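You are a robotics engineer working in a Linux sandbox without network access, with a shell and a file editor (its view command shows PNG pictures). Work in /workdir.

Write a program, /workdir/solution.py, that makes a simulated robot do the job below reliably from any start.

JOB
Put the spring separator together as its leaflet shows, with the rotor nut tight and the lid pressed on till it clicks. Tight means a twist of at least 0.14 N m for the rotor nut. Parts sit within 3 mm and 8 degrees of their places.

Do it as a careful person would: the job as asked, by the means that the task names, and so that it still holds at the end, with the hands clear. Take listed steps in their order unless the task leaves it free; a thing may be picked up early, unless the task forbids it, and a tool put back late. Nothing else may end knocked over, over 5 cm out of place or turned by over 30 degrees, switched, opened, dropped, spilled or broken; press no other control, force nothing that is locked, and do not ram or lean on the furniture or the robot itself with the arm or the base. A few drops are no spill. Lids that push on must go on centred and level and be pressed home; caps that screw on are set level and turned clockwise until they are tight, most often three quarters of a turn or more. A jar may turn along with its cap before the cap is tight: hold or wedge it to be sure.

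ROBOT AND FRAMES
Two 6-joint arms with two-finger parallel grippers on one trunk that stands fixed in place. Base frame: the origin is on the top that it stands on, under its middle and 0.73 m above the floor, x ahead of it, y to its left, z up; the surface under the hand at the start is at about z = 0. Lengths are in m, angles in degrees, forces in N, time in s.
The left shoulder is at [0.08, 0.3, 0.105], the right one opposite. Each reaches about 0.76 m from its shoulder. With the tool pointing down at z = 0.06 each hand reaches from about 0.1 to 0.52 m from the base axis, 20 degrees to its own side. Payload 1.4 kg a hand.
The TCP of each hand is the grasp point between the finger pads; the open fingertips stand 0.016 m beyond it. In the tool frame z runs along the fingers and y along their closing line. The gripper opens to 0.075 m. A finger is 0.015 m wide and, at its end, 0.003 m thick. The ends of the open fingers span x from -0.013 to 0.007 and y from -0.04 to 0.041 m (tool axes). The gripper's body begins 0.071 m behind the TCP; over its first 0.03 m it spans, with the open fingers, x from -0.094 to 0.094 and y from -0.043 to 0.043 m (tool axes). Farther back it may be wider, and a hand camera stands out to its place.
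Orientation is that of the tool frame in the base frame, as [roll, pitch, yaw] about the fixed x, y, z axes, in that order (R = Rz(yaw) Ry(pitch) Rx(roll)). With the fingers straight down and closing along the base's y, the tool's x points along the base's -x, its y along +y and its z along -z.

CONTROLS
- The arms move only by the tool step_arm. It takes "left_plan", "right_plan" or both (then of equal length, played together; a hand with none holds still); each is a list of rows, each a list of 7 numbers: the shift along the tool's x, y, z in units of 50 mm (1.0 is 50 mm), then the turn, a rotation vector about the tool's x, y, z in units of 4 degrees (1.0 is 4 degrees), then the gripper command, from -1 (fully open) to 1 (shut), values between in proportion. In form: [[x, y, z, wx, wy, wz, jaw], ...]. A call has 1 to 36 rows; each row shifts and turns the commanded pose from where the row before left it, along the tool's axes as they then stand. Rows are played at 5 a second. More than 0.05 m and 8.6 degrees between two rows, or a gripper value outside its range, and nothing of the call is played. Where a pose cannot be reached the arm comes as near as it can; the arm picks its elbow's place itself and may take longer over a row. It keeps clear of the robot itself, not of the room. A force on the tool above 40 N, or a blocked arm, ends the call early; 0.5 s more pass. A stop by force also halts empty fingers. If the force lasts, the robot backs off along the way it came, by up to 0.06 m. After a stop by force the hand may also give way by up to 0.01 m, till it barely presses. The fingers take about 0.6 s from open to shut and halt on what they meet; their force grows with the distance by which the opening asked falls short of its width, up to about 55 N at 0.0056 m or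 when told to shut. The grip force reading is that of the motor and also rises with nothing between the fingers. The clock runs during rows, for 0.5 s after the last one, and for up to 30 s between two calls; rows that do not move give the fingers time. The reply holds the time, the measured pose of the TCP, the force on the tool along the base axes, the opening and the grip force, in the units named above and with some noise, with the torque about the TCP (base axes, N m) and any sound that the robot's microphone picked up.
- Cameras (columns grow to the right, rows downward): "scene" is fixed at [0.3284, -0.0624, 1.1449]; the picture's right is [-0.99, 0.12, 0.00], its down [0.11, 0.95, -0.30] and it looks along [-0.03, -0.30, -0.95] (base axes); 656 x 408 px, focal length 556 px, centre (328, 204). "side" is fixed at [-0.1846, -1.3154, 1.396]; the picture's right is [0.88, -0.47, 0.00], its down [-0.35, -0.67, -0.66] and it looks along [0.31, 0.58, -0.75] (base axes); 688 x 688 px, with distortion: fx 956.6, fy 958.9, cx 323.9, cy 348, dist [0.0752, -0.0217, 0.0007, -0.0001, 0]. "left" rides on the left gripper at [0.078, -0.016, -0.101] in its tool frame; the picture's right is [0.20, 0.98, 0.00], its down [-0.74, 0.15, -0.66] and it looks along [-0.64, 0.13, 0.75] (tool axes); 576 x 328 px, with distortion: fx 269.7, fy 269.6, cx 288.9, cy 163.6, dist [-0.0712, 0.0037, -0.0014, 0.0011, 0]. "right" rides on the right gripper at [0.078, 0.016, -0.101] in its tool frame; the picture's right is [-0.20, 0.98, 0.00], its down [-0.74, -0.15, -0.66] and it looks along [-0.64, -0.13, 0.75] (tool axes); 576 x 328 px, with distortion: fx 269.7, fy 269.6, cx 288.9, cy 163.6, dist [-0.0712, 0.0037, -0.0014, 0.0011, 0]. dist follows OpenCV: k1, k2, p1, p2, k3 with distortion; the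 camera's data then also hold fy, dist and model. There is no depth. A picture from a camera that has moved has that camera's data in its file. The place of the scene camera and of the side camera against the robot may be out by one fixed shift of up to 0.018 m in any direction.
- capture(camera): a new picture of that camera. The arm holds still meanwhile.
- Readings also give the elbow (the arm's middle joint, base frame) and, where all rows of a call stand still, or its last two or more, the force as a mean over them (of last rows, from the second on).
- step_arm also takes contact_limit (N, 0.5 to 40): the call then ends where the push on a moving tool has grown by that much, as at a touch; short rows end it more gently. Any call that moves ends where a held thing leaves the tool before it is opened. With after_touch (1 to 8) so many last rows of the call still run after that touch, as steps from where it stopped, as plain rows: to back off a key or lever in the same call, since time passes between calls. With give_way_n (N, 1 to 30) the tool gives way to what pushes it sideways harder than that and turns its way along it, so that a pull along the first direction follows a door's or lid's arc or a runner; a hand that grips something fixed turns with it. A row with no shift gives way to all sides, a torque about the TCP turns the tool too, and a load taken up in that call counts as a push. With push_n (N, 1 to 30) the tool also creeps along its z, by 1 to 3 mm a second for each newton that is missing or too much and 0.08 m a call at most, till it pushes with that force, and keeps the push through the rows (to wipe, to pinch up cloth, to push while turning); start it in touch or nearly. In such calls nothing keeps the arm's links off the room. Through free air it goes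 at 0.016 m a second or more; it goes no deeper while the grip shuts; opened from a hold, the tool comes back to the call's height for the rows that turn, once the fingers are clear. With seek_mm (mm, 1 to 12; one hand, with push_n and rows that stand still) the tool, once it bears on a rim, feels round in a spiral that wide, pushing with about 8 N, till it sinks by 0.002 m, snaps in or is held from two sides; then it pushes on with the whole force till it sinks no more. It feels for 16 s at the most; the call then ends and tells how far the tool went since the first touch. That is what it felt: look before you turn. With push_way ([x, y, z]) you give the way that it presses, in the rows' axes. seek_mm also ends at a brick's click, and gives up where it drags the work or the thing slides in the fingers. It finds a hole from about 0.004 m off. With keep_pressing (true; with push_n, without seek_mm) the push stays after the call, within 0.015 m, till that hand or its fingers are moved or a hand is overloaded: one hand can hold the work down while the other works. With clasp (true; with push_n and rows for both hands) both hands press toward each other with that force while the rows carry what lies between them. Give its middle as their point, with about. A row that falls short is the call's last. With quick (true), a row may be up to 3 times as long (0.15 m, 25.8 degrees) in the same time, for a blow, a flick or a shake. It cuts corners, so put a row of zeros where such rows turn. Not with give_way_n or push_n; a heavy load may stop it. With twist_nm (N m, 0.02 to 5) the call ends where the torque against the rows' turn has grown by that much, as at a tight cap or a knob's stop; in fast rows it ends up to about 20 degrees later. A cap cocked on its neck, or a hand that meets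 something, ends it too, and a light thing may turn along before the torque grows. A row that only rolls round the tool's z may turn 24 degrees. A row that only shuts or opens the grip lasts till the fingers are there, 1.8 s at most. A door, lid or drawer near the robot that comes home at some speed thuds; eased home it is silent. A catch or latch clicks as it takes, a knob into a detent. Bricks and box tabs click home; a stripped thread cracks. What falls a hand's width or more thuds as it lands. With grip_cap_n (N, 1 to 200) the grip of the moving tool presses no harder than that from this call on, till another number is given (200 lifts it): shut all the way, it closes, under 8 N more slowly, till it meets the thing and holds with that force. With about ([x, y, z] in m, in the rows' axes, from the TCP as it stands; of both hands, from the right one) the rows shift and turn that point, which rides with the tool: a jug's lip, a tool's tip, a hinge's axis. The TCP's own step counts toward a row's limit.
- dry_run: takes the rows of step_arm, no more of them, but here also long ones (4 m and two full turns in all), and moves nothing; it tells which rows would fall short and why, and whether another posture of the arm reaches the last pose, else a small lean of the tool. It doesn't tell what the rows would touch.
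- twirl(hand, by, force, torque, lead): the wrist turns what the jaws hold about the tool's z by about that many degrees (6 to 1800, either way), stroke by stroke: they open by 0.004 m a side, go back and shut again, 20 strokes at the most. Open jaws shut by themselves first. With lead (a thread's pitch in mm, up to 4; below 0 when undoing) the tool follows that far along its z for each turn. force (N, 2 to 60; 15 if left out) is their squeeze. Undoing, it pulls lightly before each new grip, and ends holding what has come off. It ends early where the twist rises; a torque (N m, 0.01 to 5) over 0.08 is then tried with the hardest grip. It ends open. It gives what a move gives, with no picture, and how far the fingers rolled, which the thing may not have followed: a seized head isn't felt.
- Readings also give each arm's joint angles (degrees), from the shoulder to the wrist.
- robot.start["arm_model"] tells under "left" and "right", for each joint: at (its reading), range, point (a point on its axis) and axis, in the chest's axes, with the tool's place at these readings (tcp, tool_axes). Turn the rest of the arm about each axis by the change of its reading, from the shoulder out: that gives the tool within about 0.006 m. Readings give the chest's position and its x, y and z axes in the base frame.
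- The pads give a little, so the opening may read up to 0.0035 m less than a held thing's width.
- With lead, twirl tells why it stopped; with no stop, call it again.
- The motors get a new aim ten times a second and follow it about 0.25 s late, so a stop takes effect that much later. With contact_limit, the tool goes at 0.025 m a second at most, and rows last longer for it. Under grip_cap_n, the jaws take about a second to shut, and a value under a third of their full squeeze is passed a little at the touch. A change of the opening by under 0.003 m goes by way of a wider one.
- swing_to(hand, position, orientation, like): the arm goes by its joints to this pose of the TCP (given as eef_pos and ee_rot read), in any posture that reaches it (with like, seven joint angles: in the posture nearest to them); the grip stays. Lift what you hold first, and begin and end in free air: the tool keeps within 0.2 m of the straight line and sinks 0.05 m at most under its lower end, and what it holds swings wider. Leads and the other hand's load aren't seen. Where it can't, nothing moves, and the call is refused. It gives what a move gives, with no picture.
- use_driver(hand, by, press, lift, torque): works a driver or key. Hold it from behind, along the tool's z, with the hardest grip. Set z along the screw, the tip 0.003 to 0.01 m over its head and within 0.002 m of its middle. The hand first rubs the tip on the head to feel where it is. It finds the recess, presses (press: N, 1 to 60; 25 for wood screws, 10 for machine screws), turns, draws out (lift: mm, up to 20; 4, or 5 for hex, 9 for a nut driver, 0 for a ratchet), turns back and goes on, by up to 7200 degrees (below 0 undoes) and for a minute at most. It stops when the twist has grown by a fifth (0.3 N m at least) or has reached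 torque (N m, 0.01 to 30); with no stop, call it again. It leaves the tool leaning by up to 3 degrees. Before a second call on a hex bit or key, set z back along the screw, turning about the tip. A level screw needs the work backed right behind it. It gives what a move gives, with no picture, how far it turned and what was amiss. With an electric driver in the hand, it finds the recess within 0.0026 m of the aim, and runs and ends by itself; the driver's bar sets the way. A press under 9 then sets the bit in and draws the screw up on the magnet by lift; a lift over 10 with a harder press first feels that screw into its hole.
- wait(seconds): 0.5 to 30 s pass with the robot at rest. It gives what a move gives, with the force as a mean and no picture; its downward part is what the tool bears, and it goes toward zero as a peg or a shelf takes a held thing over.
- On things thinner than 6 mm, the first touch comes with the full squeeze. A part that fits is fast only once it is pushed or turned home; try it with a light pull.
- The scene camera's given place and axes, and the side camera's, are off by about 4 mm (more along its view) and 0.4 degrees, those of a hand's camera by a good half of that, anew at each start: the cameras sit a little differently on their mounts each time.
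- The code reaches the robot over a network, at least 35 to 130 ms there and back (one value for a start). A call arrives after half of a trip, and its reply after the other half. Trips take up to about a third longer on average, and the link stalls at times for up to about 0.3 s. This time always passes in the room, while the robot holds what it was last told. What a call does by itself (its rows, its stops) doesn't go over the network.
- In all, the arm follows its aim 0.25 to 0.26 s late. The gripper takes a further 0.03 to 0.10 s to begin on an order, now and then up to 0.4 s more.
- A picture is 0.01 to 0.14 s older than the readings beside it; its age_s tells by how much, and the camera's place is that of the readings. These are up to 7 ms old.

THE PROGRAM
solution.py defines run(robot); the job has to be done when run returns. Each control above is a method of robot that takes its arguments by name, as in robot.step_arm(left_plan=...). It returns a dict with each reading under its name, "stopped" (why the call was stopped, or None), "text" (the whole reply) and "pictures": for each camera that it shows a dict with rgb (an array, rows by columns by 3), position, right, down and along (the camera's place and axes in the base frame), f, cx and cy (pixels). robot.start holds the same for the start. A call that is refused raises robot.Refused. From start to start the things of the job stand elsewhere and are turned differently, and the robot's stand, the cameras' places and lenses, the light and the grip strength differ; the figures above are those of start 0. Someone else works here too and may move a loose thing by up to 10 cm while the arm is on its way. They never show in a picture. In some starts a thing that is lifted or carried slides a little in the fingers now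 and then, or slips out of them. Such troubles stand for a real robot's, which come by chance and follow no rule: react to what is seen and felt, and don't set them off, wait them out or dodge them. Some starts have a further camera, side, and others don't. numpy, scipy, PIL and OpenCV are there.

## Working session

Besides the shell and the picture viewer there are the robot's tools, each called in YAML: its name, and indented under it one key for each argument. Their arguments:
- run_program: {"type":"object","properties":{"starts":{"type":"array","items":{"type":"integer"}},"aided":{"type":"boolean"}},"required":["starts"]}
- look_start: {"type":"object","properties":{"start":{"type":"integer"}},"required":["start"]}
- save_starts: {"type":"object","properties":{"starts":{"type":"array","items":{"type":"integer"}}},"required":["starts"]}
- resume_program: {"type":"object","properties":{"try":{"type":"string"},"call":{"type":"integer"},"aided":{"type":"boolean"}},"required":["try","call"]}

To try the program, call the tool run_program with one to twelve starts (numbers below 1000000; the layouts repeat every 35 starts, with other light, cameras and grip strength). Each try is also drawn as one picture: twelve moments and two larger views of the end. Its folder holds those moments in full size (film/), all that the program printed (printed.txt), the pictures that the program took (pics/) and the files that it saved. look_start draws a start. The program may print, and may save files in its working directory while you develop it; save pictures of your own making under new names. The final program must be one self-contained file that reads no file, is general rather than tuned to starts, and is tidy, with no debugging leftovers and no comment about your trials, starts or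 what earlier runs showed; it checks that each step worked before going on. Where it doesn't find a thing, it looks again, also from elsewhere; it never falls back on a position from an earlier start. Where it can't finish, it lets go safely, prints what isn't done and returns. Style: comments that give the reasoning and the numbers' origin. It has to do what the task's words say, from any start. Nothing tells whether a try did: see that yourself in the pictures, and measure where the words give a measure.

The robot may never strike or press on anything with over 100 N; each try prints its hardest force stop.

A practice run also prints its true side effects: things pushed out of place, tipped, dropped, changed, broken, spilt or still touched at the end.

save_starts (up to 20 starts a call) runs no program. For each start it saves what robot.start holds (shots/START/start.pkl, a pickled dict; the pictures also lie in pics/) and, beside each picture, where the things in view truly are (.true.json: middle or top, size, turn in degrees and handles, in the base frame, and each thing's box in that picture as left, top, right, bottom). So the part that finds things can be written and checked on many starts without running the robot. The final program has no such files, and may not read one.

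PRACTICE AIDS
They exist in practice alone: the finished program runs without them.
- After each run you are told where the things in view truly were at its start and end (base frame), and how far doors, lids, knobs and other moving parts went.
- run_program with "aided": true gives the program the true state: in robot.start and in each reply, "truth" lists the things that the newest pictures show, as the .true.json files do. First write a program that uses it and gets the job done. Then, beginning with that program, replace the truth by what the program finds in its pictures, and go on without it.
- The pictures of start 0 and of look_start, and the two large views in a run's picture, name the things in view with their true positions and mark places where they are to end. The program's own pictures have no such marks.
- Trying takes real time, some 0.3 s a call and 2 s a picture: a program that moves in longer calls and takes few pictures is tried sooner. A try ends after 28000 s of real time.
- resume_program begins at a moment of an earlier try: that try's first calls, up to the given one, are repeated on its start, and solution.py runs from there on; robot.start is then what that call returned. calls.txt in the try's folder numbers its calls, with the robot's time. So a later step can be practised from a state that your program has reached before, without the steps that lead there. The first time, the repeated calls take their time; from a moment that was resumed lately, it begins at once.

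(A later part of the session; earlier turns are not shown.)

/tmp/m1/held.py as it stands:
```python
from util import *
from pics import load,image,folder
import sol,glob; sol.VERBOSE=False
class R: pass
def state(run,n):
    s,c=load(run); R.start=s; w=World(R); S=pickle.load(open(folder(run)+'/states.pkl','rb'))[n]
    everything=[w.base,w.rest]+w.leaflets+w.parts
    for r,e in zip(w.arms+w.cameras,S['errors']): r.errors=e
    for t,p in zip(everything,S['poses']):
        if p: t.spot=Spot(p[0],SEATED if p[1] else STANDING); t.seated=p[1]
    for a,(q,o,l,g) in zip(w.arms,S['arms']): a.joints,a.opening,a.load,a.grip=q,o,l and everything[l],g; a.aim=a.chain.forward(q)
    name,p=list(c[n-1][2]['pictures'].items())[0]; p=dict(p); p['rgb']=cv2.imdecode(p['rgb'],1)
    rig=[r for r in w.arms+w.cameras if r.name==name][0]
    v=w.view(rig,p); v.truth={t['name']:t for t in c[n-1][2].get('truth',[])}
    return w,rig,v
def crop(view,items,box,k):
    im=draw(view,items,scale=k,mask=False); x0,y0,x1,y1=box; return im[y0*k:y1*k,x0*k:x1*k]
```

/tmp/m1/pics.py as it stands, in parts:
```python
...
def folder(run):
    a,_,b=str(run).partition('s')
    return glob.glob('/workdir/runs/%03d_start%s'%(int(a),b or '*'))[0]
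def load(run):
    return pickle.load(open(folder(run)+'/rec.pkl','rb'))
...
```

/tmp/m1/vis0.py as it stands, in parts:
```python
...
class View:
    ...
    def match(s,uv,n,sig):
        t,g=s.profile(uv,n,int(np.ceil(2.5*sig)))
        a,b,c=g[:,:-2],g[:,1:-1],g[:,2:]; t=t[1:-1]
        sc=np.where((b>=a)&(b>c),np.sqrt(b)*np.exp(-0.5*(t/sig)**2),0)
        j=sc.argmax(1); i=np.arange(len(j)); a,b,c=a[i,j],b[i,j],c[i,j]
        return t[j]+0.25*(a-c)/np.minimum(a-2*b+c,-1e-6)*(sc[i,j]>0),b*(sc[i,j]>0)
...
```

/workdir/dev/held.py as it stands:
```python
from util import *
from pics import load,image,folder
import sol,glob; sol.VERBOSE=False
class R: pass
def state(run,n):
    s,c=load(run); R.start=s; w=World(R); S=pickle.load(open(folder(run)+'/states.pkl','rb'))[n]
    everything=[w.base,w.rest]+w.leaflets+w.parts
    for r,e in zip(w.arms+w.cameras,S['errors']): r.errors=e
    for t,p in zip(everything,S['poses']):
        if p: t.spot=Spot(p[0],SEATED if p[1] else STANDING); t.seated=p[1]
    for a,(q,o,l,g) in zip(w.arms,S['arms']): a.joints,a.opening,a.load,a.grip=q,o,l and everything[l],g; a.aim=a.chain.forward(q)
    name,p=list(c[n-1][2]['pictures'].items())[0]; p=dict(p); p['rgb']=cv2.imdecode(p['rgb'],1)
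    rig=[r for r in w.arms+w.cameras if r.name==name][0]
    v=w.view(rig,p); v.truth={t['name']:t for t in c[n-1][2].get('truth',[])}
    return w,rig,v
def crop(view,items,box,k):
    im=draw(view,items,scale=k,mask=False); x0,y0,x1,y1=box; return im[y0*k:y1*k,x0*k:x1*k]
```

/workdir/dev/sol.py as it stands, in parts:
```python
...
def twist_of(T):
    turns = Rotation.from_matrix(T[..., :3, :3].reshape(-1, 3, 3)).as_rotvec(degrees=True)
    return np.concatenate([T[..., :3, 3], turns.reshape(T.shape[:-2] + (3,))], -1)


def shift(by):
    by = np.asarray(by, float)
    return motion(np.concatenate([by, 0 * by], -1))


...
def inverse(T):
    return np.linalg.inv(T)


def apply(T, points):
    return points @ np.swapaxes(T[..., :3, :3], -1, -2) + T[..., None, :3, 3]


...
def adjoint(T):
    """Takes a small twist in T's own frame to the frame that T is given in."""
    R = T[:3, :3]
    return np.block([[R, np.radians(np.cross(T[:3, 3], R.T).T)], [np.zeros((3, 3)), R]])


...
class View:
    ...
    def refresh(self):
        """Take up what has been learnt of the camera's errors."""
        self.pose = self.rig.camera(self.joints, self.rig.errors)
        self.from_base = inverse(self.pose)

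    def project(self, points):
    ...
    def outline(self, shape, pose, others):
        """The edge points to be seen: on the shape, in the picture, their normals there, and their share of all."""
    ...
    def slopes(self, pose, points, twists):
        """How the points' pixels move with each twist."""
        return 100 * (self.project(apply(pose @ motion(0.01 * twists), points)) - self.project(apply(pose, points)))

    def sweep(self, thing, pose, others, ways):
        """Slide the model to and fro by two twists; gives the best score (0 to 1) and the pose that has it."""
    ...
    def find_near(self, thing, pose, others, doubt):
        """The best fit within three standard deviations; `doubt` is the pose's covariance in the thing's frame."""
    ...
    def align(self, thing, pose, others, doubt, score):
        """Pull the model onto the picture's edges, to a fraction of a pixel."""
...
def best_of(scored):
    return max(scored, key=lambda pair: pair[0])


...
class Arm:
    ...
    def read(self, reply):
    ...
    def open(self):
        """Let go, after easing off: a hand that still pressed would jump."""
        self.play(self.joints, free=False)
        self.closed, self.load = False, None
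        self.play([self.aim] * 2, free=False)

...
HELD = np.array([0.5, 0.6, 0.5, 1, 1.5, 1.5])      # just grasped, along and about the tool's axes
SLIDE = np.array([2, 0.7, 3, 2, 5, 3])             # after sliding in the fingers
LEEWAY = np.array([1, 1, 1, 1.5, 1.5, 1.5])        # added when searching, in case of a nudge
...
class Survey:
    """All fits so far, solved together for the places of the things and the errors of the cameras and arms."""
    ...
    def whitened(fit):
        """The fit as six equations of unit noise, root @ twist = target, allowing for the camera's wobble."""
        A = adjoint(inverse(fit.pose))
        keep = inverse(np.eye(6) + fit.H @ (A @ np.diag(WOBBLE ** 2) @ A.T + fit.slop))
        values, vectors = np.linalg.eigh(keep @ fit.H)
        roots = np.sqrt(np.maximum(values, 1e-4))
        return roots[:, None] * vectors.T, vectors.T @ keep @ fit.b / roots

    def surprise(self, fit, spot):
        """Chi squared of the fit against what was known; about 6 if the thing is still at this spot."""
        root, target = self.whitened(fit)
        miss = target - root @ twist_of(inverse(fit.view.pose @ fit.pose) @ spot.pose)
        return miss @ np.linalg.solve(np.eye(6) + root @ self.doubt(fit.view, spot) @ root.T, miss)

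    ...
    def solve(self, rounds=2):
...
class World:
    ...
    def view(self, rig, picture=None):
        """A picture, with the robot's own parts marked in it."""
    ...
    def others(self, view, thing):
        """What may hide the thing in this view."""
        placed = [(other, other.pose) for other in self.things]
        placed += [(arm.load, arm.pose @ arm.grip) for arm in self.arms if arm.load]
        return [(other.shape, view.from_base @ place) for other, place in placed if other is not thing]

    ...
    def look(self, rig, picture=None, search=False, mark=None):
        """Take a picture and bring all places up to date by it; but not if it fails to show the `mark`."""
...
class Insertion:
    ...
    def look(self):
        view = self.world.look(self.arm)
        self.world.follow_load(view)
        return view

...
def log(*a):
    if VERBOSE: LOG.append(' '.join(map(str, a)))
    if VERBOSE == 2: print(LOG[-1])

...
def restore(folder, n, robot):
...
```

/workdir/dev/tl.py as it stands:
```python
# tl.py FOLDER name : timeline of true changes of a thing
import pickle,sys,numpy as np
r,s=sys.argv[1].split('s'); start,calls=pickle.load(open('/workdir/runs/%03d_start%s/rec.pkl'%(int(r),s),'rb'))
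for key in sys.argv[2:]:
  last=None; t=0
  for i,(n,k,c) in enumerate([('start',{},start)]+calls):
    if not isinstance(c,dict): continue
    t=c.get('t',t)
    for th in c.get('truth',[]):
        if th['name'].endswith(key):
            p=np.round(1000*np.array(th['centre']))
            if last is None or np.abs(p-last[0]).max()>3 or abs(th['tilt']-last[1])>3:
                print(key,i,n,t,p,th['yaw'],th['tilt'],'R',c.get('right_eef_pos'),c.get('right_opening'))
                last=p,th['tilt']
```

View /tmp/a.png

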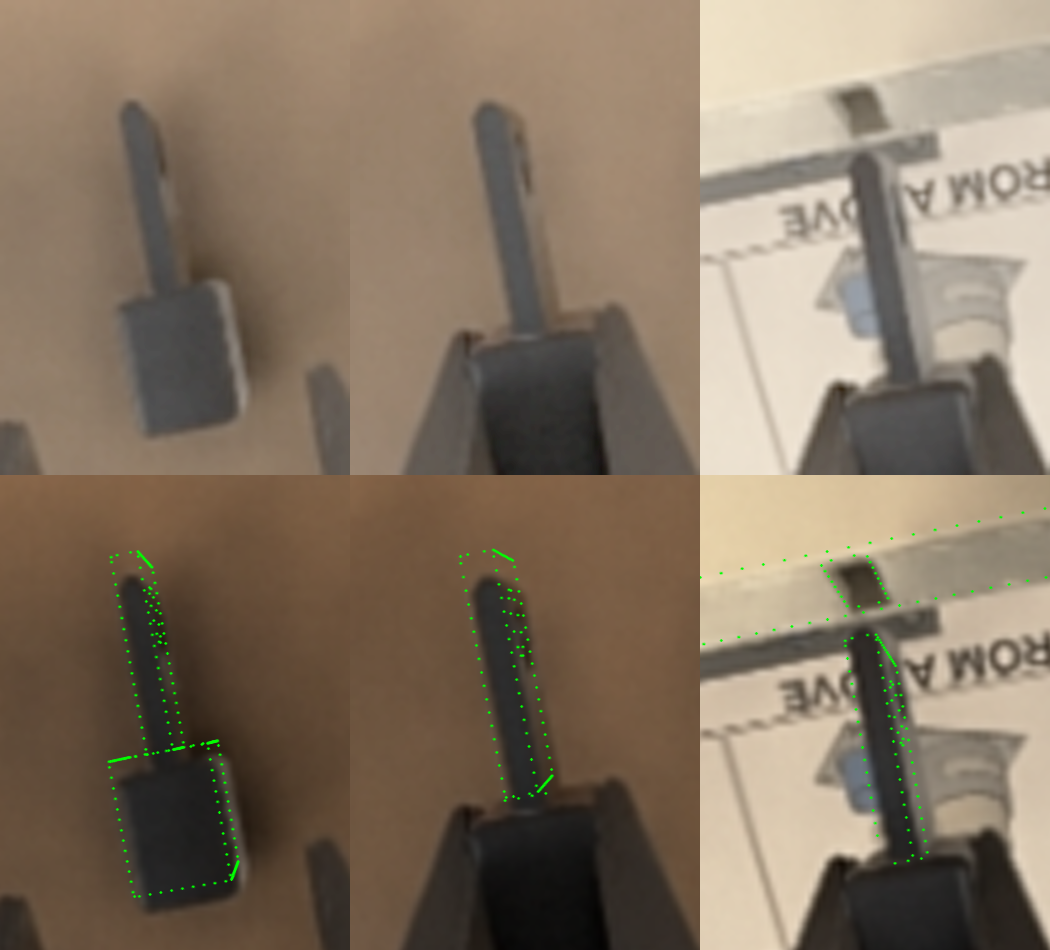

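```bash
cd /workdir/dev; cat replay.py; cat t42.py; cat sub.py; cat pics.py; grep -n "ERRAND\|SETBACK\|CKPT" ../runs/029_start18/log.txt | cut -c1-170
```

```text
import sys,os,glob; sys.path.insert(0,'/workdir/dev')
from pics import load
import cv2,pickle
class Refused(Exception): pass
class Replay:
    Refused=Refused
    def __init__(s,run): s.start,s.rec=load(run); s.n=0
    def __getattr__(s,name):
        def call(**k):
            nm,kk,r=s.rec[s.n]; s.n+=1
            assert nm==name,(s.n,nm,name)
            if isinstance(r,str): raise Refused(r)
            r=dict(r); r['pictures']={n:{**p,'rgb':cv2.imdecode(p['rgb'],1)} for n,p in r['pictures'].items()}
            return r
        return call
if __name__=='__main__':
    import sol
    d=glob.glob('/workdir/runs/%03d_*'%int(sys.argv[1]))[0]; r=Replay(sys.argv[1])
    os.makedirs('/tmp/replay',exist_ok=True); os.chdir('/tmp/replay'); sol.run(r)
    if len(sys.argv)>2: os.system('cp states.pkl '+d)
from util import *
import sol
sol.VERBOSE=False
class R: pass
f,start=restore('/workdir/runs/027_start53',299,R()); w=f.world; P=f.planner; g=w.gate; arm=w.main
then=P.scene(fitted=w.parts[:4]); goal=Station(P,arm,g,then)
rows=[]
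for i,gr in enumerate(g.grasps):
    c,h=goal.best(i)
    if h:
        T=g.place@h.turned@gr.pose
        rows.append((c+gr.cost,gr.width,round(gr.cost,1),T[:3,2].round(2),(T@arm.eye)[:3,3].round(),arm.chain.margin(arm.joints_for(T)).round(1),twist_of(h.turned)[3:].round(),gr.pose[:3,2].round(2),i))
for wd in (21.6,37,11.2):
    for r in sorted([r for r in rows if r[1]==wd],key=lambda r:r[0])[:12]: print(*r)
print(g.pose.round(2))
here=Station(P,arm,g,P.scene(),g.pose)
print('direct',here.carry(goal)[0])
for k in (0,1):
    out=[]
    for place in P.free_places(g,[g.rests[k]]):
        st=Station(P,arm,g,then,place); a=st.carry(goal); b=here.carry(Station(P,arm,g,P.scene(),place))
        out.append((a[0]+b[0],a[0],b[0],place[:3,3].round(),a[1] and a[1].grasp.width,b[1] and b[1].grasp.width))
    for o in sorted(out,key=lambda o:o[0])[:5]: print(k,*o)
    print(min(o[1] for o in out),min(o[2] for o in out))
def sub(path, a, b):
    path='/workdir/src/'+path
    s=open(path).read(); assert s.count(a)==1, (path,s.count(a),a); open(path,'w').write(s.replace(a,b))
def cut(path, a, z, b):
    path='/workdir/src/'+path
    s=open(path).read(); assert s.count(a)==1,(path,s.count(a),a); i=s.index(a); j=s.index(z,i) if z else len(s); open(path,'w').write(s[:i]+b+s[j:])
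import sys,pickle,cv2,numpy as np,glob
sys.path.insert(0,'/workdir/dev')
from mont import mont
def folder(run):
    a,_,b=str(run).partition('s')
    return glob.glob('/workdir/runs/%03d_start%s'%(int(a),b or '*'))[0]
def load(run):
    return pickle.load(open(folder(run)+'/rec.pkl','rb'))
def image(calls,n):
    p=list(calls[n-1][2]['pictures'].values())[0]; return cv2.imdecode(p['rgb'],1)[...,::-1].copy()
if __name__=='__main__':
    s,c=load(sys.argv[1]); ns=list(map(int,sys.argv[2:]))
    mont([image(c,n) for n in ns],'/workdir/dev/m.png',cols=2 if len(ns)<5 else 3,scale=1.3 if len(ns)<5 else 1,labels=ns)
53:CKPT 2
120:CKPT 23
122:ERRAND right chute gate (array([ 336., -511.,   11.]), np.float64(1.0)) w 37 gap 53 down 0.89 cam 3 t 69.1
142:CKPT 38
143:ERRAND right catch cup seat w 55 gap 71 down 1.00 cam 153 t 106.7
170:CKPT 61
171:ERRAND right rotor seat w 20 gap 36 down 0.97 cam 101 t 138.0
206:CKPT 89
207:ERRAND right rotor nut seat w 24.2 gap 40.2 down 0.99 cam 104 t 176.9
247:CKPT 123
337:CKPT 255
338:ERRAND right drum seat w 24 gap 40 down 1.00 cam 142 t 442.8
343:SETBACK the drum wants a second look
344:CKPT 257
345:ERRAND right drum seat w 24 gap 40 down 1.00 cam 142 t 447.4
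351:CKPT 259
360:CKPT 262
361:ERRAND right drum seat w 24 gap 40 down 0.97 cam 119 t 465.8
367:CKPT 264
368:ERRAND right drum seat w 24 gap 40 down 0.97 cam 119 t 474.4
401:CKPT 293
402:ERRAND right chute gate seat w 11.2 gap 27.2 down 0.89 cam 10 t 533.3
567:SETBACK the gate does not go in
568:CKPT 387
759:CKPT 431
763:ERRAND right lid (array([ 340., -120.,    0.]), np.float64(0.0)) w 32 gap 48 down 1.00 cam 125 t 763.6
779:CKPT 447
781:ERRAND right chute gate (array([ 256., -491.,   11.]), np.float64(1.0)) w 37 gap 53 down 0.85 cam 3 t 809.3
792:CKPT 449
968:SETBACK the chute gate is nowhere to be seen
969:CKPT 485
1146:SETBACK the chute gate is nowhere to be seen
1147:CKPT 521
1319:SETBACK the chute gate is nowhere to be seen
1320:CKPT 557
1499:SETBACK the chute gate is nowhere to be seen
1500:CKPT 593
1671:SETBACK the chute gate is nowhere to be seen
1672:CKPT 629
1845:SETBACK the chute gate is nowhere to be seen
1846:CKPT 665
1983:CKPT 689
1985:ERRAND right chute gate (array([ 256., -491.,   11.]), np.float64(1.0)) w 37 gap 53 down 0.87 cam 3 t 1509.8
1992:CKPT 692
2165:SETBACK the chute gate is nowhere to be seen
```

```bash
cd /workdir/dev; export OMP_NUM_THREADS=1 OPENBLAS_NUM_THREADS=1; python3 tl.py 29s18 gate | cut -c1-150; sed -n 122,143p ../runs/029_start18/log.txt | cut -c1-200;  sed -n 568,600p ../runs/029_start18/log.txt | cut -c1-200; sed -n 755,830p ../runs/029_start18/log.txt | cut -c1-200
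```

```text
gate 0 start 0.0 [ 359. -380.   13.] -12.0 93 R [0.3983, -0.2975, 0.1256] 0.075
gate 29 step_arm 93.7 [ 360. -379.   40.] 7.0 92 R [0.366, -0.3798, 0.0574] 0.0363
gate 31 step_arm 99.7 [ 315. -517.   41.] -54.0 93 R [0.3155, -0.5021, 0.0445] 0.0363
gate 33 step_arm 101.7 [ 317. -519.   16.] -54.0 92 R [0.3165, -0.5042, 0.0191] 0.0363
gate 36 step_arm 104.8 [ 314. -515.   11.] -56.0 90 R [0.3184, -0.5058, 0.0166] 0.0524
gate 299 step_arm 545.8 [ 315. -514.   37.] -56.0 90 R [0.3129, -0.5178, 0.0486] 0.0109
gate 301 step_arm 553.4 [ 344. -349.  148.] 91.0 9 R [0.34, -0.3457, 0.1536] 0.0109
gate 304 step_arm 555.5 [ 344. -348.  142.] 92.0 9 R [0.34, -0.344, 0.1482] 0.0109
gate 306 step_arm 556.8 [ 344. -347.  138.] 91.0 10 R [0.3397, -0.3441, 0.1436] 0.0109
gate 329 step_arm 581.9 [ 344. -351.  137.] 91.0 10 R [0.3401, -0.3488, 0.1434] 0.0109
gate 337 step_arm 591.7 [ 348. -349.  135.] 91.0 8 R [0.3435, -0.3469, 0.1412] 0.0109
gate 343 step_arm 596.3 [ 343. -349.  136.] 91.0 10 R [0.3395, -0.3463, 0.1418] 0.0109
gate 352 step_arm 606.6 [ 342. -346.  140.] 90.0 9 R [0.3378, -0.343, 0.1455] 0.0109
gate 356 step_arm 609.5 [ 343. -350.  140.] 89.0 9 R [0.3388, -0.3465, 0.1455] 0.0109
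gate 358 step_arm 614.5 [ 344. -348.  136.] 90.0 8 R [0.3393, -0.3457, 0.1413] 0.0109
gate 364 step_arm 619.0 [ 339. -347.  139.] 90.0 10 R [0.3353, -0.3445, 0.1458] 0.0109
gate 376 step_arm 631.9 [ 343. -348.  139.] 90.0 10 R [0.3394, -0.3445, 0.1451] 0.0109
gate 381 step_arm 639.3 [ 347. -348.  135.] 89.0 9 R [0.3428, -0.3459, 0.141] 0.0109
gate 387 step_arm 644.0 [ 343. -346.  143.] 90.0 10 R [0.3394, -0.3435, 0.149] 0.0109
gate 388 step_arm 651.8 [ 214. -163.   49.] 180.0 10 R [0.2131, -0.1749, 0.0632] 0.0109
gate 390 step_arm 653.9 [ 213. -162.   23.] 179.0 9 R [0.2127, -0.1747, 0.0373] 0.0109
gate 391 step_arm 654.9 [ 215. -162.   19.] 179.0 9 R [0.2133, -0.1744, 0.0329] 0.0109
gate 393 step_arm 657.0 [ 215. -165.   19.] 179.0 0 R [0.213, -0.1739, 0.0327] 0.027
ERRAND right chute gate (array([ 336., -511.,   11.]), np.float64(1.0)) w 37 gap 53 down 0.89 cam 3 t 69.1
way right 1 31 [np.int32(0), 1] 0.0
[25]
   cand 0 0.47 [ 216. -293.    7.]
   cand 1 0.19 [ 211. -291.   12.]
   cand 2 0.27 [ 214. -292.    7.]
search right rotor nut [0.47] (array([ 216., -293.,    7.]), np.float64(1.0), False)
    track chute gate share 0.97 merit 0.30 chi 2.5
look right base 0.53  rest 0.45  gate 0.30 lid 0.51 opper 0.64
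shut [ 0.13  0.03  0.16 -0.26  0.05 -0.08] 36.3 [-0.45 -1.72 -0.64  0.23 -0.5   0.1 ]
[30]
look right base 0.56  rest 0.42 rotor 0.54 r nut 0.55 lid 0.58 opper 0.63
  load chute gate merit 0.41 share 0.65 chi 12.9 off anchor [-1.17  0.54 -0.84  0.1  -0.56 -0.71] open 36.3
way right 29 32 [np.int32(0), np.int32(4), np.int32(11), 1] 0.0
[32]
look right opper 0.43
  load chute gate merit 0.59 share 0.71 chi 28.6 off anchor [-1.61  1.21 -1.36 -0.06 -0.97 -0.39] open 36.3
  load chute gate merit 0.59 share 0.71 chi 5.9 off anchor [-1.86  1.27 -2.03 -0.37  1.03 -0.49] open 36.3
[38]
look right  gate 0.43 opper 0.56
CKPT 38
ERRAND right catch cup seat w 55 gap 71 down 1.00 cam 153 t 106.7
CKPT 387
way right 52 31 [np.int32(0), np.int32(14), np.int32(11), 1] 0.0
[389]
look right 
  load chute gate merit 0.43 share 0.45 chi 5.5 off anchor [ 0.7   0.24  0.47  0.2   0.92 -0.96] open 10.9
[395]
look right  gate 0.39
way right 5 31 [np.int32(0), np.int32(24), 1] 0.0
[397]
    track rotor share 0.46 merit 0.33 chi 0.9
look scene base 0.49  rest 0.43 h cup 0.46 r nut 0.82 drum 0.63 lid 0.68 opper 0.60
   cand 0 0.19 [376. 155.   6.]
   cand 0 0.19 [388.  84.   6.]
   cand 1 0.13 [379. 161.  11.]
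   cand 1 0.17 [395.  91.  11.]
search scene chute gate [] None
[398]
    track base share 0.23 merit 0.29 chi 0.8
look side  rest 0.46 lid 0.66 opper 0.62
   cand 0 0.25 [ 160. -226.    6.]
   cand 0 0.13 [386.  69.   6.]
   cand 0 0.19 [ 556. -632.    6.]
   cand 0 0.14 [ 408. -712.    6.]
   cand 1 0.29 [ 161. -235.   11.]
   cand 1 0.12 [ 311. -647.   11.]
   cand 1 0.10 [390.  67.  11.]
   cand 1 0.27 [ 534. -648.   11.]
   cand 1 0.31 [ 414. -708.   11.]
search side chute gate [] None
way right 1 30 [np.int32(0), 1] 0.0
[400]
look right base 0.37 h cup 0.64 r nut 0.57 drum 0.52 lid 0.81 opper 0.63
   cand 0 0.12 [ 379. -346.   12.]
   cand 1 0.29 [ 149. -733.   11.]
   cand 1 0.27 [ 232. -239.   11.]
   cand 1 0.21 [ 230. -464.   11.]
search left chute gate [0.34] (array([ 216., -480.,    6.]), np.float64(0.0), True)
CKPT 431
errand chute gate inf
shove chute gate inf None
errand lid 29
ERRAND right lid (array([ 340., -120.,    0.]), np.float64(0.0)) w 32 gap 48 down 1.00 cam 125 t 763.6
way left 1 32 [np.int32(0), 1] 0.0
way right 1 32 [np.int32(0), 1] 0.0
[434]
    track chute gate share 0.47 merit 0.18 chi 2.3
look right base 0.45  rest 0.50 h cup 0.71 lid 0.69
shut [0.29 0.25 0.18 0.05 0.2  0.08] 31.0 [-0.15  0.04 -0.5   0.08 -0.2   0.07]
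[439]
look right base 0.46  rest 0.47 h cup 0.63
  load lid merit 0.72 share 0.71 chi 6.4 off anchor [-0.86  0.57 -0.55  0.04 -0.27 -0.14] open 31.0
way right 67 32 [np.int32(0), np.int32(31), np.int32(11), 1] 0.0
[441]
look right 
  load lid merit 0.66 share 0.71 chi 6.4 off anchor [-0.88  0.56 -0.53  0.1  -0.24 -0.13] open 31.0
[447]
look right lid 0.67
CKPT 447
errand chute gate 91
ERRAND right chute gate (array([ 256., -491.,   11.]), np.float64(1.0)) w 37 gap 53 down 0.85 cam 3 t 809.3
way right 45 32 [np.int32(0), np.int32(25), 1] 0.0
[449]
    track gate rest share 0.18 merit 0.27 chi 1.9
    track chute gate share 1.00 merit 0.07 chi 32.8
look right base 0.38 h cup 0.52
   cand 1 0.13 [ 363. -351.   11.]
   cand 1 0.25 [ 383. -412.   11.]
   cand 1 0.13 [ 359. -350.   17.]
   cand 1 0.21 [ 369. -412.   17.]
search right chute gate [] None
CKPT 449
way right 1 32 [np.int32(0), 1] 0.0
[451]
    track rotor share 0.46 merit 0.30 chi 2.2
look scene base 0.49  rest 0.42 h cup 0.44 r nut 0.82 drum 0.64 lid 0.77 opper 0.58
   cand 0 0.24 [388.  84.   6.]
   cand 0 0.19 [379. 148.   6.]
   cand 1 0.13 [399.  72.  11.]
   cand 1 0.17 [383. 161.  11.]
search scene chute gate [] None
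[452]
    track base share 0.24 merit 0.34 chi 1.0
look side  rest 0.49 opper 0.65
   cand 0 0.26 [ 161. -224.    6.]
   cand 0 0.14 [388.  67.   6.]
   cand 0 0.16 [ 414. -710.    6.]
   cand 0 0.18 [ 556. -633.    6.]
   cand 1 0.29 [ 162. -232.   11.]
   cand 1 0.14 [ 312. -645.   11.]
   cand 1 0.14 [384.  67.  11.]
   cand 1 0.32 [ 396. -717.   11.]
   cand 1 0.27 [ 532. -649.   11.]
search side chute gate [] None
way right 1 30 [np.int32(0), 1] 0.0
[454]
look right base 0.36 h cup 0.66 r nut 0.57 drum 0.48 opper 0.62
   cand 0 0.08 [ 374. -341.   12.]
   cand 1 0.17 [ 391. -354.   11.]
   cand 1 0.12 [ 355. -415.   11.]
search right chute gate [] None
search seat chute gate merit 0.22 share 0.77
way right 1 30 [np.int32(0), 1] 0.0
[456]
    track rotor share 0.34 merit 0.32 chi 1.3
look scene base 0.46 r nut 0.78 drum 0.58 lid 0.75 opper 0.60
   cand 0 0.19 [379. 148.   6.]
   cand 0 0.22 [395.  76.   6.]
   cand 1 0.13 [383. 161.  11.]
   cand 1 0.14 [381.  70.  11.]
```

```bash
cd /workdir/dev; export OMP_NUM_THREADS=1 OPENBLAS_NUM_THREADS=1; cat > t51.py <<'E'
from held import *
import sol
class R: pass
f,start=restore('/workdir/runs/029_start18',293,R()); W=f.world
w,rig,v0=state('29s18',295)
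s,c=load('29s18'); p=dict(c[294][2]['pictures']['right']); p['rgb']=cv2.imdecode(p['rgb'],1)
arm=W.arms[0]; arm.opening=rig.opening
v=W.view(arm,p); g=W.gate
doubt=W.survey.doubt(v,g.spot)+np.diag(LEEWAY**2); print(np.sqrt(np.diag(doubt)))
pose=v.from_base@g.pose; others=W.others(v,g)
points,_,normals,_=v.outline(g.shape,pose,others)
root=np.linalg.cholesky(doubt); moves=np.nan_to_num((v.slopes(pose,points,root.T)*normals).sum(-1))
ways,sizes,vt=np.linalg.svd(moves,full_matrices=False)
print(3*(root@ways).T, 3*sizes/np.sqrt(len(points)), 3*sizes*np.abs(vt).max(1), 3*sizes*np.percentile(np.abs(vt),90,axis=1))
fit=v.find_near(g,pose,others,doubt); print(fit.merit,twist_of(inverse(pose)@fit.pose))
for dz in np.arange(-5,5.1,1):
    P=pose@shift([0,0,dz]); sc,P2=v.sweep(g,P,others,np.array([[1.5,0,0,0,0,0],[0,0,0,0,3,0.]]))
    fit=v.align(g,P2,others,doubt,sc); print(dz,round(sc,3),round(fit.merit,2),twist_of(inverse(pose)@fit.pose))
E
python3 t51.py
```

```text
[1.11 1.06 1.08 1.52 1.62 1.52]
[[-2.96  0.29 -0.51 -0.17 -1.82  0.3 ]
 [-0.46  0.01  3.17  0.22  0.01  0.06]
 [-1.46  0.14 -0.24  0.22  4.5  -0.14]
 [ 0.18  0.26  0.01 -0.72  0.31  4.46]
 [ 0.01  0.05 -0.18  4.47 -0.19  0.73]
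 [ 0.22  3.14 -0.03  0.01 -0.04 -0.37]] [4.82 3.57 1.31 0.82 0.6  0.21] [7.47 6.1  2.57 1.81 1.68 0.87] [6.83 5.69 2.01 1.4  1.16 0.35]
0.4521321070528324 [-0.61 -0.61  2.18  0.16  1.04 -3.97]
-5.0 0.352 0.16 [-0.2  -0.39 -3.67 -0.19  1.95  0.25]
-4.0 0.351 0.19 [-0.22 -0.39 -2.71 -0.52  2.09  0.33]
-3.0 0.377 0.21 [-0.19 -0.3  -2.67 -0.98  2.07  0.33]
-2.0 0.418 0.25 [-0.25 -0.5  -1.46  0.54  2.15  0.5 ]
-1.0 0.455 0.18 [-0.6  -0.26 -1.04  0.58  2.09 -1.86]
0.0 0.405 0.29 [-0.68 -0.54  2.08  0.18  1.46 -3.57]
1.0 0.541 0.4 [-0.72 -0.65  2.12  0.13  1.44 -3.75]
2.0 0.651 0.53 [-0.09 -0.33  1.88 -0.15  1.99  0.35]
3.0 0.539 0.44 [-0.12 -0.31  1.88 -0.14  2.04  0.33]
4.0 0.438 0.35 [-0.66 -0.72  2.17  0.12  1.13 -3.99]
5.0 0.412 0.21 [ 0.32  0.15  5.53 -0.47  1.4   0.57]
```

```bash
cd /workdir/dev; export OMP_NUM_THREADS=1 OPENBLAS_NUM_THREADS=1; cat >> t51.py <<'E'
sol.VERBOSE=2
before=g.pose.copy(); e0=arm.errors.copy()
fit=v.find_near(g,pose,others,doubt); print('chi',W.survey.surprise(fit,g.spot))
W.look(arm,p)
v.refresh()
print('spot moved',twist_of(inverse(before)@g.pose), 'residual', twist_of(inverse(v.from_base@g.pose)@fit.pose), 'errors',arm.errors-e0)
print(g.pose.round(2), g.middle)
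root,target=Survey.whitened(fit); print(np.sqrt(np.diag(inverse(root.T@root))))
for n in (293,295,297,298,299):
    print(n,c[n-1][0],c[n-1][2].get('right_eef_pos'),[(t['centre'],t['yaw'],t['tilt']) for t in c[n-1][2]['truth'] if t['name']=='chute gate'])
E
python3 t51.py | tail -16
```

```text
3.0 0.539 0.44 [-0.12 -0.31  1.88 -0.14  2.04  0.33]
4.0 0.438 0.35 [-0.66 -0.72  2.17  0.12  1.13 -3.99]
5.0 0.412 0.21 [ 0.32  0.15  5.53 -0.47  1.4   0.57]
chi 24.107990548119062
look right  rest 0.48  gate 0.45 lid 0.64
spot moved [-0.19 -0.05  0.54  0.07  0.6   0.01] residual [-0.67 -0.38  1.27  0.14  0.43 -4.01] errors [ 0.32 -0.05  0.41 -0.04 -0.05  0.    0.   -0.02  0.18 -0.07 -0.03  0.02  0.    0.01 -0.01  0.06  0.06  0.    0.   -0.08  0.09 -0.01 -0.01 -0.01]
[[   0.55    0.     -0.83  333.05]
 [  -0.83    0.     -0.55 -507.61]
 [  -0.      1.      0.     10.85]
 [   0.      0.      0.      1.  ]] [ 317.66 -517.87   10.89]
[0.57 3.49 0.56 8.14 0.45 8.12]
293 capture None [([0.314, -0.515, 0.011], -56.0, 90)]
295 capture None [([0.314, -0.515, 0.011], -56.0, 90)]
297 step_arm [0.3126, -0.5184, 0.0234] [([0.314, -0.515, 0.011], -56.0, 90)]
298 step_arm [0.3129, -0.5187, 0.0224] [([0.315, -0.515, 0.011], -56.0, 90)]
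299 step_arm [0.3129, -0.5178, 0.0486] [([0.315, -0.514, 0.037], -56.0, 90)]
```

```bash
cd /workdir/dev; export OMP_NUM_THREADS=1 OPENBLAS_NUM_THREADS=1; ls ../runs | tail -42 | tr '\n' ' '; grep -n "ERRAND right chute gate" ../runs/02[6-9]*/log.txt | cut -c1-170 | head -40; sed -n 1,100p ../src/p2_shapes.py
```

```text
017_start12 017_start2 017_start4 017_start5 018_start5 019_start1 019_start12 019_start2 019_start4 020_start12 020_start2 020_start4 021_start4 022_start4 023_start12 023_start3 023_start7 023_start8 024_start42 024_start45 024_start46 024_start49 024_start53 024_start64 025_start42 026_start42 026_start46 026_start53 026_start64 027_start35 027_start44 027_start46 027_start50 027_start53 027_start55 027_start60 027_start64 028_start46 029_start13 029_start16 029_start18 029_start6 ../runs/026_start42/log.txt:271:ERRAND right chute gate seat w 21.6 gap 37.6 down 0.87 t 410.6
../runs/026_start46/log.txt:269:ERRAND right chute gate [338.5  60.    5.6] w 21.6 gap 37.6 down 0.80 t 434.4
../runs/026_start46/log.txt:279:ERRAND right chute gate [338.5  60.    5.6] w 21.6 gap 37.6 down 0.71 t 467.4
../runs/026_start46/log.txt:329:ERRAND right chute gate [338.5  60.    5.6] w 21.6 gap 37.6 down 0.77 t 511.8
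../runs/026_start46/log.txt:339:ERRAND right chute gate [338.5  60.    5.6] w 21.6 gap 37.6 down 0.77 t 575.7
../runs/026_start46/log.txt:386:ERRAND right chute gate seat w 21.6 gap 37.6 down 0.87 t 630.2
../runs/026_start46/log.txt:392:ERRAND right chute gate seat w 21.6 gap 37.6 down 0.87 t 641.2
../runs/026_start53/log.txt:65:ERRAND right chute gate [ 336.02 -510.75    5.6 ] w 37 gap 53 down 1.00 t 61.7
../runs/026_start53/log.txt:345:ERRAND right chute gate seat w 21.6 gap 37.6 down 0.84 t 498.9
../runs/026_start53/log.txt:385:ERRAND right chute gate seat w 21.6 gap 37.6 down 0.84 t 541.9
../runs/026_start53/log.txt:421:ERRAND right chute gate seat w 21.6 gap 37.6 down 0.84 t 582.4
../runs/026_start53/log.txt:463:ERRAND right chute gate seat w 21.6 gap 37.6 down 0.84 t 623.7
../runs/026_start53/log.txt:506:ERRAND right chute gate seat w 21.6 gap 37.6 down 0.84 t 665.1
../runs/026_start53/log.txt:552:ERRAND right chute gate seat w 21.6 gap 37.6 down 0.84 t 708.4
../runs/026_start53/log.txt:591:ERRAND right chute gate seat w 21.6 gap 37.6 down 0.84 t 749.5
../runs/026_start64/log.txt:257:ERRAND right chute gate [376.02 -29.25   5.6 ] w 21.6 gap 37.6 down 0.84 t 432.9
../runs/026_start64/log.txt:266:ERRAND right chute gate [376.02 -29.25   5.6 ] w 21.6 gap 37.6 down 0.92 t 453.3
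../runs/026_start64/log.txt:276:ERRAND right chute gate [376.02 -29.25   5.6 ] w 21.6 gap 37.6 down 0.85 t 466.7
../runs/026_start64/log.txt:307:ERRAND right chute gate [ 238.5 -140.     5.6] w 21.6 gap 37.6 down 0.87 t 520.8
../runs/026_start64/log.txt:315:ERRAND right chute gate [ 238.5 -140.     5.6] w 21.6 gap 37.6 down 0.85 t 534.7
../runs/026_start64/log.txt:324:ERRAND right chute gate [ 296.02 -390.75    5.6 ] w 21.6 gap 37.6 down 0.92 t 548.2
../runs/026_start64/log.txt:334:ERRAND right chute gate [ 280.  -418.5    5.6] w 21.6 gap 37.6 down 0.85 t 561.6
../runs/026_start64/log.txt:354:ERRAND right chute gate [ 238.5 -140.     5.6] w 21.6 gap 37.6 down 0.87 t 591.8
../runs/026_start64/log.txt:365:ERRAND right chute gate [ 238.5 -140.     5.6] w 21.6 gap 37.6 down 0.87 t 591.8
../runs/027_start35/log.txt:239:ERRAND right chute gate (array([ 289., -256.,    6.]), np.float64(0.0)) w 21.6 gap 37.6 down 0.98 t 382.8
../runs/027_start35/log.txt:281:ERRAND right chute gate seat w 21.6 gap 37.6 down 0.84 t 452.9
../runs/027_start44/log.txt:341:ERRAND right chute gate (array([ 418., -260.,    6.]), np.float64(0.0)) w 37 gap 53 down 1.00 t 478.6
../runs/027_start44/log.txt:348:ERRAND right chute gate (array([ 418., -260.,    6.]), np.float64(0.0)) w 37 gap 53 down 1.00 t 505.7
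../runs/027_start44/log.txt:368:ERRAND right chute gate seat w 21.6 gap 37.6 down 0.87 t 551.4
../runs/027_start50/log.txt:371:ERRAND right chute gate (array([ 320., -302.,    6.]), np.float64(0.0)) w 21.6 gap 37.6 down 1.00 t 568.9
../runs/027_start50/log.txt:386:ERRAND right chute gate seat w 21.6 gap 37.6 down 0.87 t 614.9
../runs/027_start53/log.txt:65:ERRAND right chute gate (array([ 336., -511.,    6.]), np.float64(0.0)) w 37 gap 53 down 1.00 t 58.9
../runs/027_start53/log.txt:332:ERRAND right chute gate seat w 21.6 gap 37.6 down 0.84 t 472.9
../runs/027_start53/log.txt:351:ERRAND right chute gate seat w 21.6 gap 37.6 down 0.84 t 500.1
../runs/027_start53/log.txt:369:ERRAND right chute gate seat w 21.6 gap 37.6 down 0.84 t 524.3
../runs/027_start53/log.txt:505:ERRAND right chute gate seat w 21.6 gap 37.6 down 0.84 t 621.4
../runs/027_start53/log.txt:522:ERRAND right chute gate seat w 21.6 gap 37.6 down 0.84 t 645.8
../runs/027_start53/log.txt:541:ERRAND right chute gate seat w 21.6 gap 37.6 down 0.84 t 669.9
../runs/027_start53/log.txt:559:ERRAND right chute gate seat w 21.6 gap 37.6 down 0.84 t 694.3
../runs/027_start53/log.txt:576:ERRAND right chute gate seat w 21.6 gap 37.6 down 0.84 t 718.6
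# ---------------------------------------------------------------- shapes

class Shape:
    """Turned profiles and convex blocks, with points along their sharp edges."""

    def __init__(self, pitch=2.0):
        self.pitch = pitch
        self.points, self.tangents = np.zeros((0, 3)), np.zeros((0, 3))
        self.cones = np.zeros((0, 6))  # centre x, y, then r, z at both ends
        self.profiles, self.blocks = [], []
        self.low, self.high = np.full(3, np.inf), np.full(3, -np.inf)
        self.telltale = -np.inf  # of a thing that is nearly round, only the edges beyond this x tell its turn

    def _edge(self, points, tangents):
        self.points = np.vstack([self.points, points])
        self.tangents = np.vstack([self.tangents, np.broadcast_to(tangents, points.shape)])

    def _enclose(self, corners):
        self.low = np.minimum(self.low, np.min(corners, 0))
        self.high = np.maximum(self.high, np.max(corners, 0))

    def lines(self, corners):
        for a, b in zip(np.array(corners[:-1], float), np.array(corners[1:], float)):
            n = max(1, round(length(b - a) / self.pitch))
            self._edge(a + np.outer((np.arange(n) + 0.5) / n, b - a), unit(b - a))
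        return self

    def loop(self, corners):
        return self.lines(corners + corners[:1])

    def turned(self, profile, at=(0, 0), smooth=(), gap=0):
        """A closed (r, z) profile; its corners are edges, but for `smooth` ones and a `gap` toward +x."""
        self.profiles.append((np.array(at), np.array(profile, float)))
        for i, ((r, z), end) in enumerate(zip(profile, profile[1:] + profile[:1])):
            self._enclose([(at[0] - r, at[1] - r, z), (at[0] + r, at[1] + r, z)])
            if r or end[0]:
                self.cones = np.vstack([self.cones, [*at, r, z, *end]])
            if r and i not in smooth:
                n = max(12, round(2 * np.pi * r / self.pitch))
                a = np.radians(gap + (360 - 2 * gap) * (np.arange(n) + 0.5) / n)
                self._edge(np.c_[at[0] + r * np.cos(a), at[1] + r * np.sin(a), z + 0 * a],
                           np.c_[-np.sin(a), np.cos(a), 0 * a])
        return self

    def block(self, corners):
        self._enclose(corners)
        self.blocks.append(np.unique(ConvexHull(corners).equations.round(6), axis=0))
        return self

    def box(self, xs, ys, zs, yaw=0):
        corners = apply(turn(Z, yaw), np.array([(x, y, z) for x in xs for y in ys for z in zs], float))
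        for i in range(8):
            for bit in (1, 2, 4):
                if not i & bit:
                    self.lines([corners[i], corners[i + bit]])
        return self.block(corners)

    @property
    def middle(self):
        return (self.low + self.high) / 2

    @property
    def size(self):
        return self.high - self.low

    @property
    def radius(self):
        return length(self.size) / 2

    def resting(self, T):
        """The shape turned like T, on the table with its middle over the origin."""
        x, y, _ = apply(T, self.middle[None])[0]
        rims = apply(T, self.cones[:, [0, 1, 3]])[:, 2] - self.cones[:, 2] * length(T[2, :2])
        return shift([-x, -y, -np.r_[rims, apply(T, self.points)[:, 2]].min()]) @ T

    def edges(self, eye):
        """The sharp edges and the flanks of the round walls, as seen from `eye`."""
        points, tangents = [self.points], [self.tangents]
        for x, y, r0, z0, r1, z1 in self.cones[self.cones[:, 5] - self.cones[:, 3] > 2]:
            slope = (r1 - r0) / (z1 - z0)
            cosine = (r0 + slope * (eye[2] - z0)) / np.hypot(eye[0] - x, eye[1] - y)
            if abs(cosine) < 1:
                z = np.arange(z0 + self.pitch / 2, z1, self.pitch) - z0
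                for a in np.arctan2(eye[1] - y, eye[0] - x) + np.arccos(cosine) * np.array([-1, 1]):
                    out = np.array([np.cos(a), np.sin(a), 0])
                    points.append([x, y, z0] + r0 * out + np.outer(z, Z + slope * out))
                    tangents.append(np.tile(unit(Z + slope * out), (len(z), 1)))
        return np.vstack(points), np.vstack(tangents)

    def hides(self, eye, points):
        """Which points have this shape between them and the eye."""
        way, far = unit(points - eye), length(points - eye) - 0.8
        hidden = np.zeros(len(points), bool)
        with np.errstate(all='ignore'):
            for x, y, r0, z0, r1, z1 in self.cones:
                ex, ey = eye[0] - x, eye[1] - y
                if z0 == z1:
                    t = (z0 - eye[2]) / way[:, 2]
                    r = np.hypot(ex + t * way[:, 0], ey + t * way[:, 1])
                    hidden |= (t > 0) & (t < far) & ((r - r0) * (r - r1) < 0)
```

```bash
cd /workdir/dev; export OMP_NUM_THREADS=1 OPENBLAS_NUM_THREADS=1; cat > t52.py <<'E'
from held import *
import re
ims=[]
for run in ('27s35','27s44','27s50','29s6'):
    L=open(folder(run)+'/log.txt').read().split('\n')
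    i=[k for k,l in enumerate(L) if l.startswith('ERRAND right chute gate seat')][-1]
    ns=[int(l[1:-1]) for l in L[i:i+40] if re.match(r'\[\d+\]',l)]
    n=ns[2]
    w,rig,v=state(run,n)
    items=[(a.load.shape,v.from_base@a.pose@a.grip) for a in w.arms if a.load]
    if not items: continue
    u=v.project(apply(items[0][1],np.array([[0,0,14.]])))[0].astype(int)
    box=x0,y0,x1,y1=u[0]-28,u[1]-35,u[0]+28,u[1]+35
    a=cv2.resize(v.rgb.astype(np.uint8)[y0:y1,x0:x1,::-1],None,fx=6,fy=6,interpolation=cv2.INTER_CUBIC)
    a=(255*(a/255.)**0.6).astype(np.uint8)
    ims.append(np.vstack([a,crop(v,items,box,6)]))
cv2.imwrite('/tmp/a.png',np.hstack(ims))
E
python3 t52.py
```

```text
(no output)
```

View /tmp/a.png

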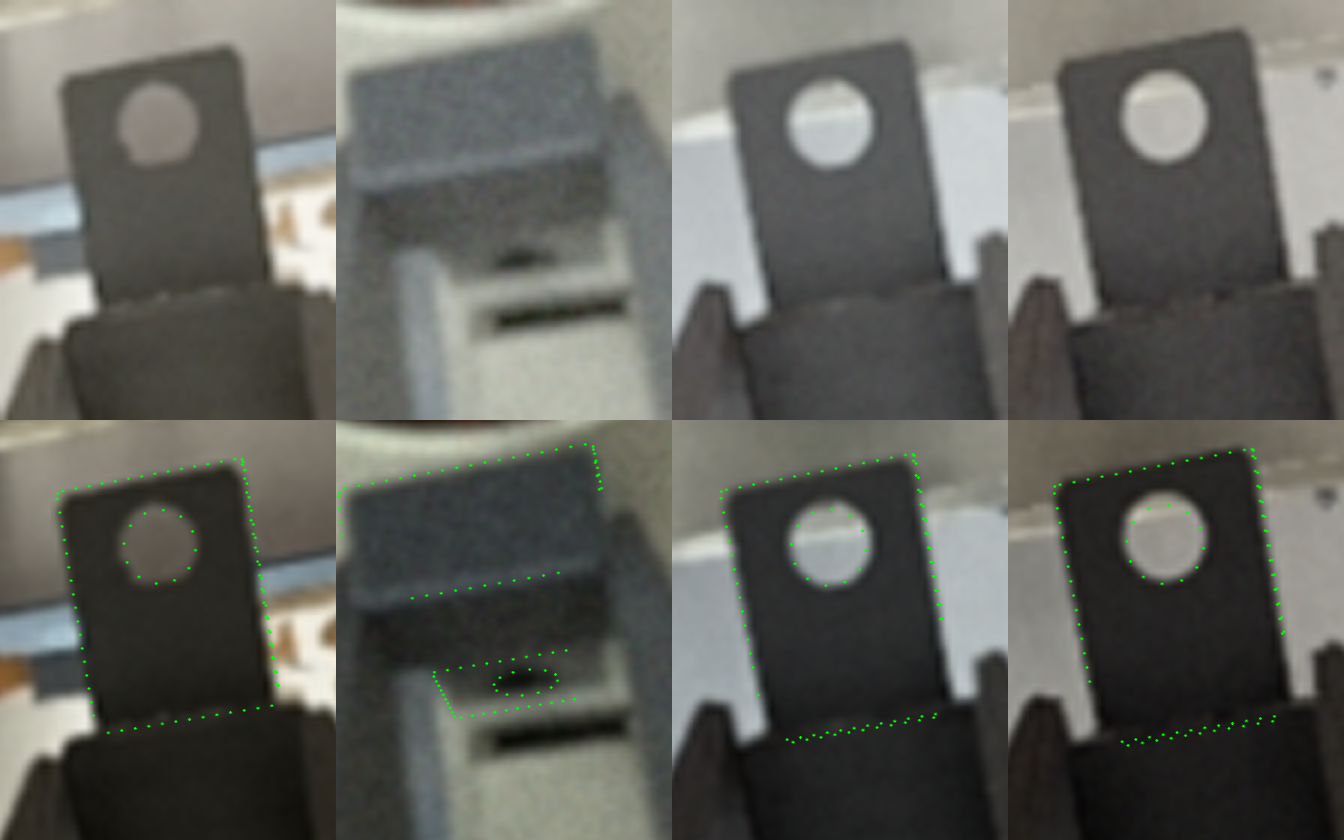

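```bash
cd /workdir/dev; export OMP_NUM_THREADS=1 OPENBLAS_NUM_THREADS=1; cat > t53.py <<'E'
from held import *
w,rig,v=state('29s18',300); anchor=rig.grip.copy()
ims=[]
for n in (300,302,305,312,316,340):
    w,arm,v=state('29s18',n); arm.anchor=arm.grip=anchor
    part, A = arm.load, adjoint(inverse(arm.anchor) @ shift(10 * Z))
    held, slid = (A @ np.diag(spread ** 2) @ A.T for spread in (HELD, SLIDE))
    pose, others = inverse(arm.eye) @ arm.grip, w.others(v, part)
    fits = [v.find_near(part, pose, others, wider * slid) for wider in (0.25, 1, 4)]
    print(n,'eye in part',inverse(pose)[:3,3])
    for fit in fits:
        root, target = Survey.whitened(fit)
        x=twist_of(inverse(pose)@fit.pose)
        print('  %.2f'%fit.merit,x,'sd',np.sqrt(np.diag(inverse(root.T@root))),'free',x+np.linalg.solve(root,target))
    merit, fit = best_of([(fit.merit, fit) for fit in fits if fit])
    box=(250,55,320,140); ims.append(crop(v,[(part.shape,fit.pose)],box,6))
cv2.imwrite('/tmp/a.png',np.vstack([np.hstack(ims[:3]),np.hstack(ims[3:])]))
E
python3 t53.py
```

```text
300 eye in part [ -15.28 -131.37   10.91]
  0.47 [-0.12  2.37  2.62  3.37 -0.56  0.25] sd [0.64 2.49 0.55 8.21 1.25 8.11] free [ 0.02  3.28  2.6   3.56 -1.08  0.54]
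  0.50 [ 0.77  2.12  4.74  5.66 -0.85 -5.98] sd [ 0.51  6.56  1.59 12.55  0.82  8.1 ] free [ 0.8   1.5   4.81  6.29 -1.   -6.23]
  0.64 [ 1.41  8.26 11.98 30.83 -2.9  -5.29] sd [ 0.97  5.88  4.57 11.01  3.93  7.16] free [ 1.38  6.15 13.77 33.22 -2.98 -5.45]
302 eye in part [ -15.26 -131.3    10.88]
  0.42 [-0.55 -0.68  2.75 -0.83  0.35  0.04] sd [0.55 2.49 0.52 8.19 1.21 8.12] free [-0.44 -0.12  2.71 -1.51  0.01  0.14]
  0.45 [-0.3   0.86  2.65 -1.33 -0.07  0.14] sd [0.54 2.57 0.51 8.16 1.21 8.11] free [-0.2   1.73  2.63 -1.85 -0.14  0.27]
  0.63 [ 1.69 10.29 10.03 32.15 -2.96 -5.37] sd [1.03 5.65 4.59 9.58 4.17 7.01] free [ 1.66  7.01 12.78 34.6  -3.04 -5.54]
305 eye in part [ -15.27 -131.23   10.86]
  0.38 [-0.55  0.12  2.54  0.97  0.36  0.04] sd [0.58 2.69 0.51 8.26 1.18 8.12] free [-0.49  0.35  2.52  1.16 -0.02  0.19]
  0.45 [-0.37  1.62  2.38  4.18 -0.53  0.74] sd [0.65 2.43 0.53 8.16 1.32 8.1 ] free [-0.37  1.4   2.38  4.51 -0.71  0.66]
  0.67 [ 1.82 11.97 10.5  36.03 -2.87 -5.4 ] sd [1.15 2.53 1.52 8.26 4.62 6.72] free [ 1.82 11.7  10.69 36.14 -2.87 -5.44]
312 eye in part [ -15.28 -131.19   10.86]
  0.47 [-0.65 -0.49  1.73 -0.49  0.29  0.31] sd [0.62 2.54 0.64 8.45 1.19 8.12] free [-0.6  -0.65  1.64 -1.01 -0.13  0.47]
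  0.48 [-0.55 -0.07  1.81  0.42 -0.14  0.47] sd [0.66 2.54 0.67 8.53 1.2  8.12] free [-0.53 -0.11  1.81  0.65 -0.33  0.51]
  0.49 [-0.77 -2.98  1.22 -7.02  0.26  0.29] sd [0.48 2.55 0.63 8.24 1.6  8.04] free [-0.76 -3.    1.21 -7.19  0.22  0.32]
316 eye in part [ -15.27 -131.14   10.86]
  0.40 [-0.53  0.23  3.11  1.37  0.05  0.21] sd [0.6  2.59 0.54 8.22 1.18 8.12] free [-0.46  0.19  3.09  1.75 -0.55  0.32]
  0.43 [ 0.61  0.99  4.92  2.78 -0.5  -6.07] sd [ 0.43  4.16  2.31 18.22  0.58  8.11] free [ 0.64  1.75  4.49  0.04 -0.65 -6.24]
  0.50 [ 0.33  6.88  5.3  23.44 -3.34  0.57] sd [0.98 2.77 1.11 8.23 3.38 7.47] free [ 0.26  6.22  5.52 23.52 -3.45  0.53]
340 eye in part [ -15.28 -130.95   10.84]
  0.54 [-0.7   0.08  1.91  0.75  0.39  0.41] sd [0.67 2.77 0.72 8.81 1.24 8.12] free [-0.6   0.44  2.04  2.39 -0.22  0.61]
  0.54 [-0.61 -0.03  1.9   0.49 -0.16  0.5 ] sd [0.69 2.91 0.76 8.94 1.26 8.12] free [-0.56  0.04  1.93  0.88 -0.4   0.54]
  0.58 [ 0.22  6.45  4.49 12.17 -2.17  1.07] sd [0.82 2.85 0.86 8.42 2.05 7.95] free [ 0.23  6.44  4.5  12.23 -2.21  1.08]
```

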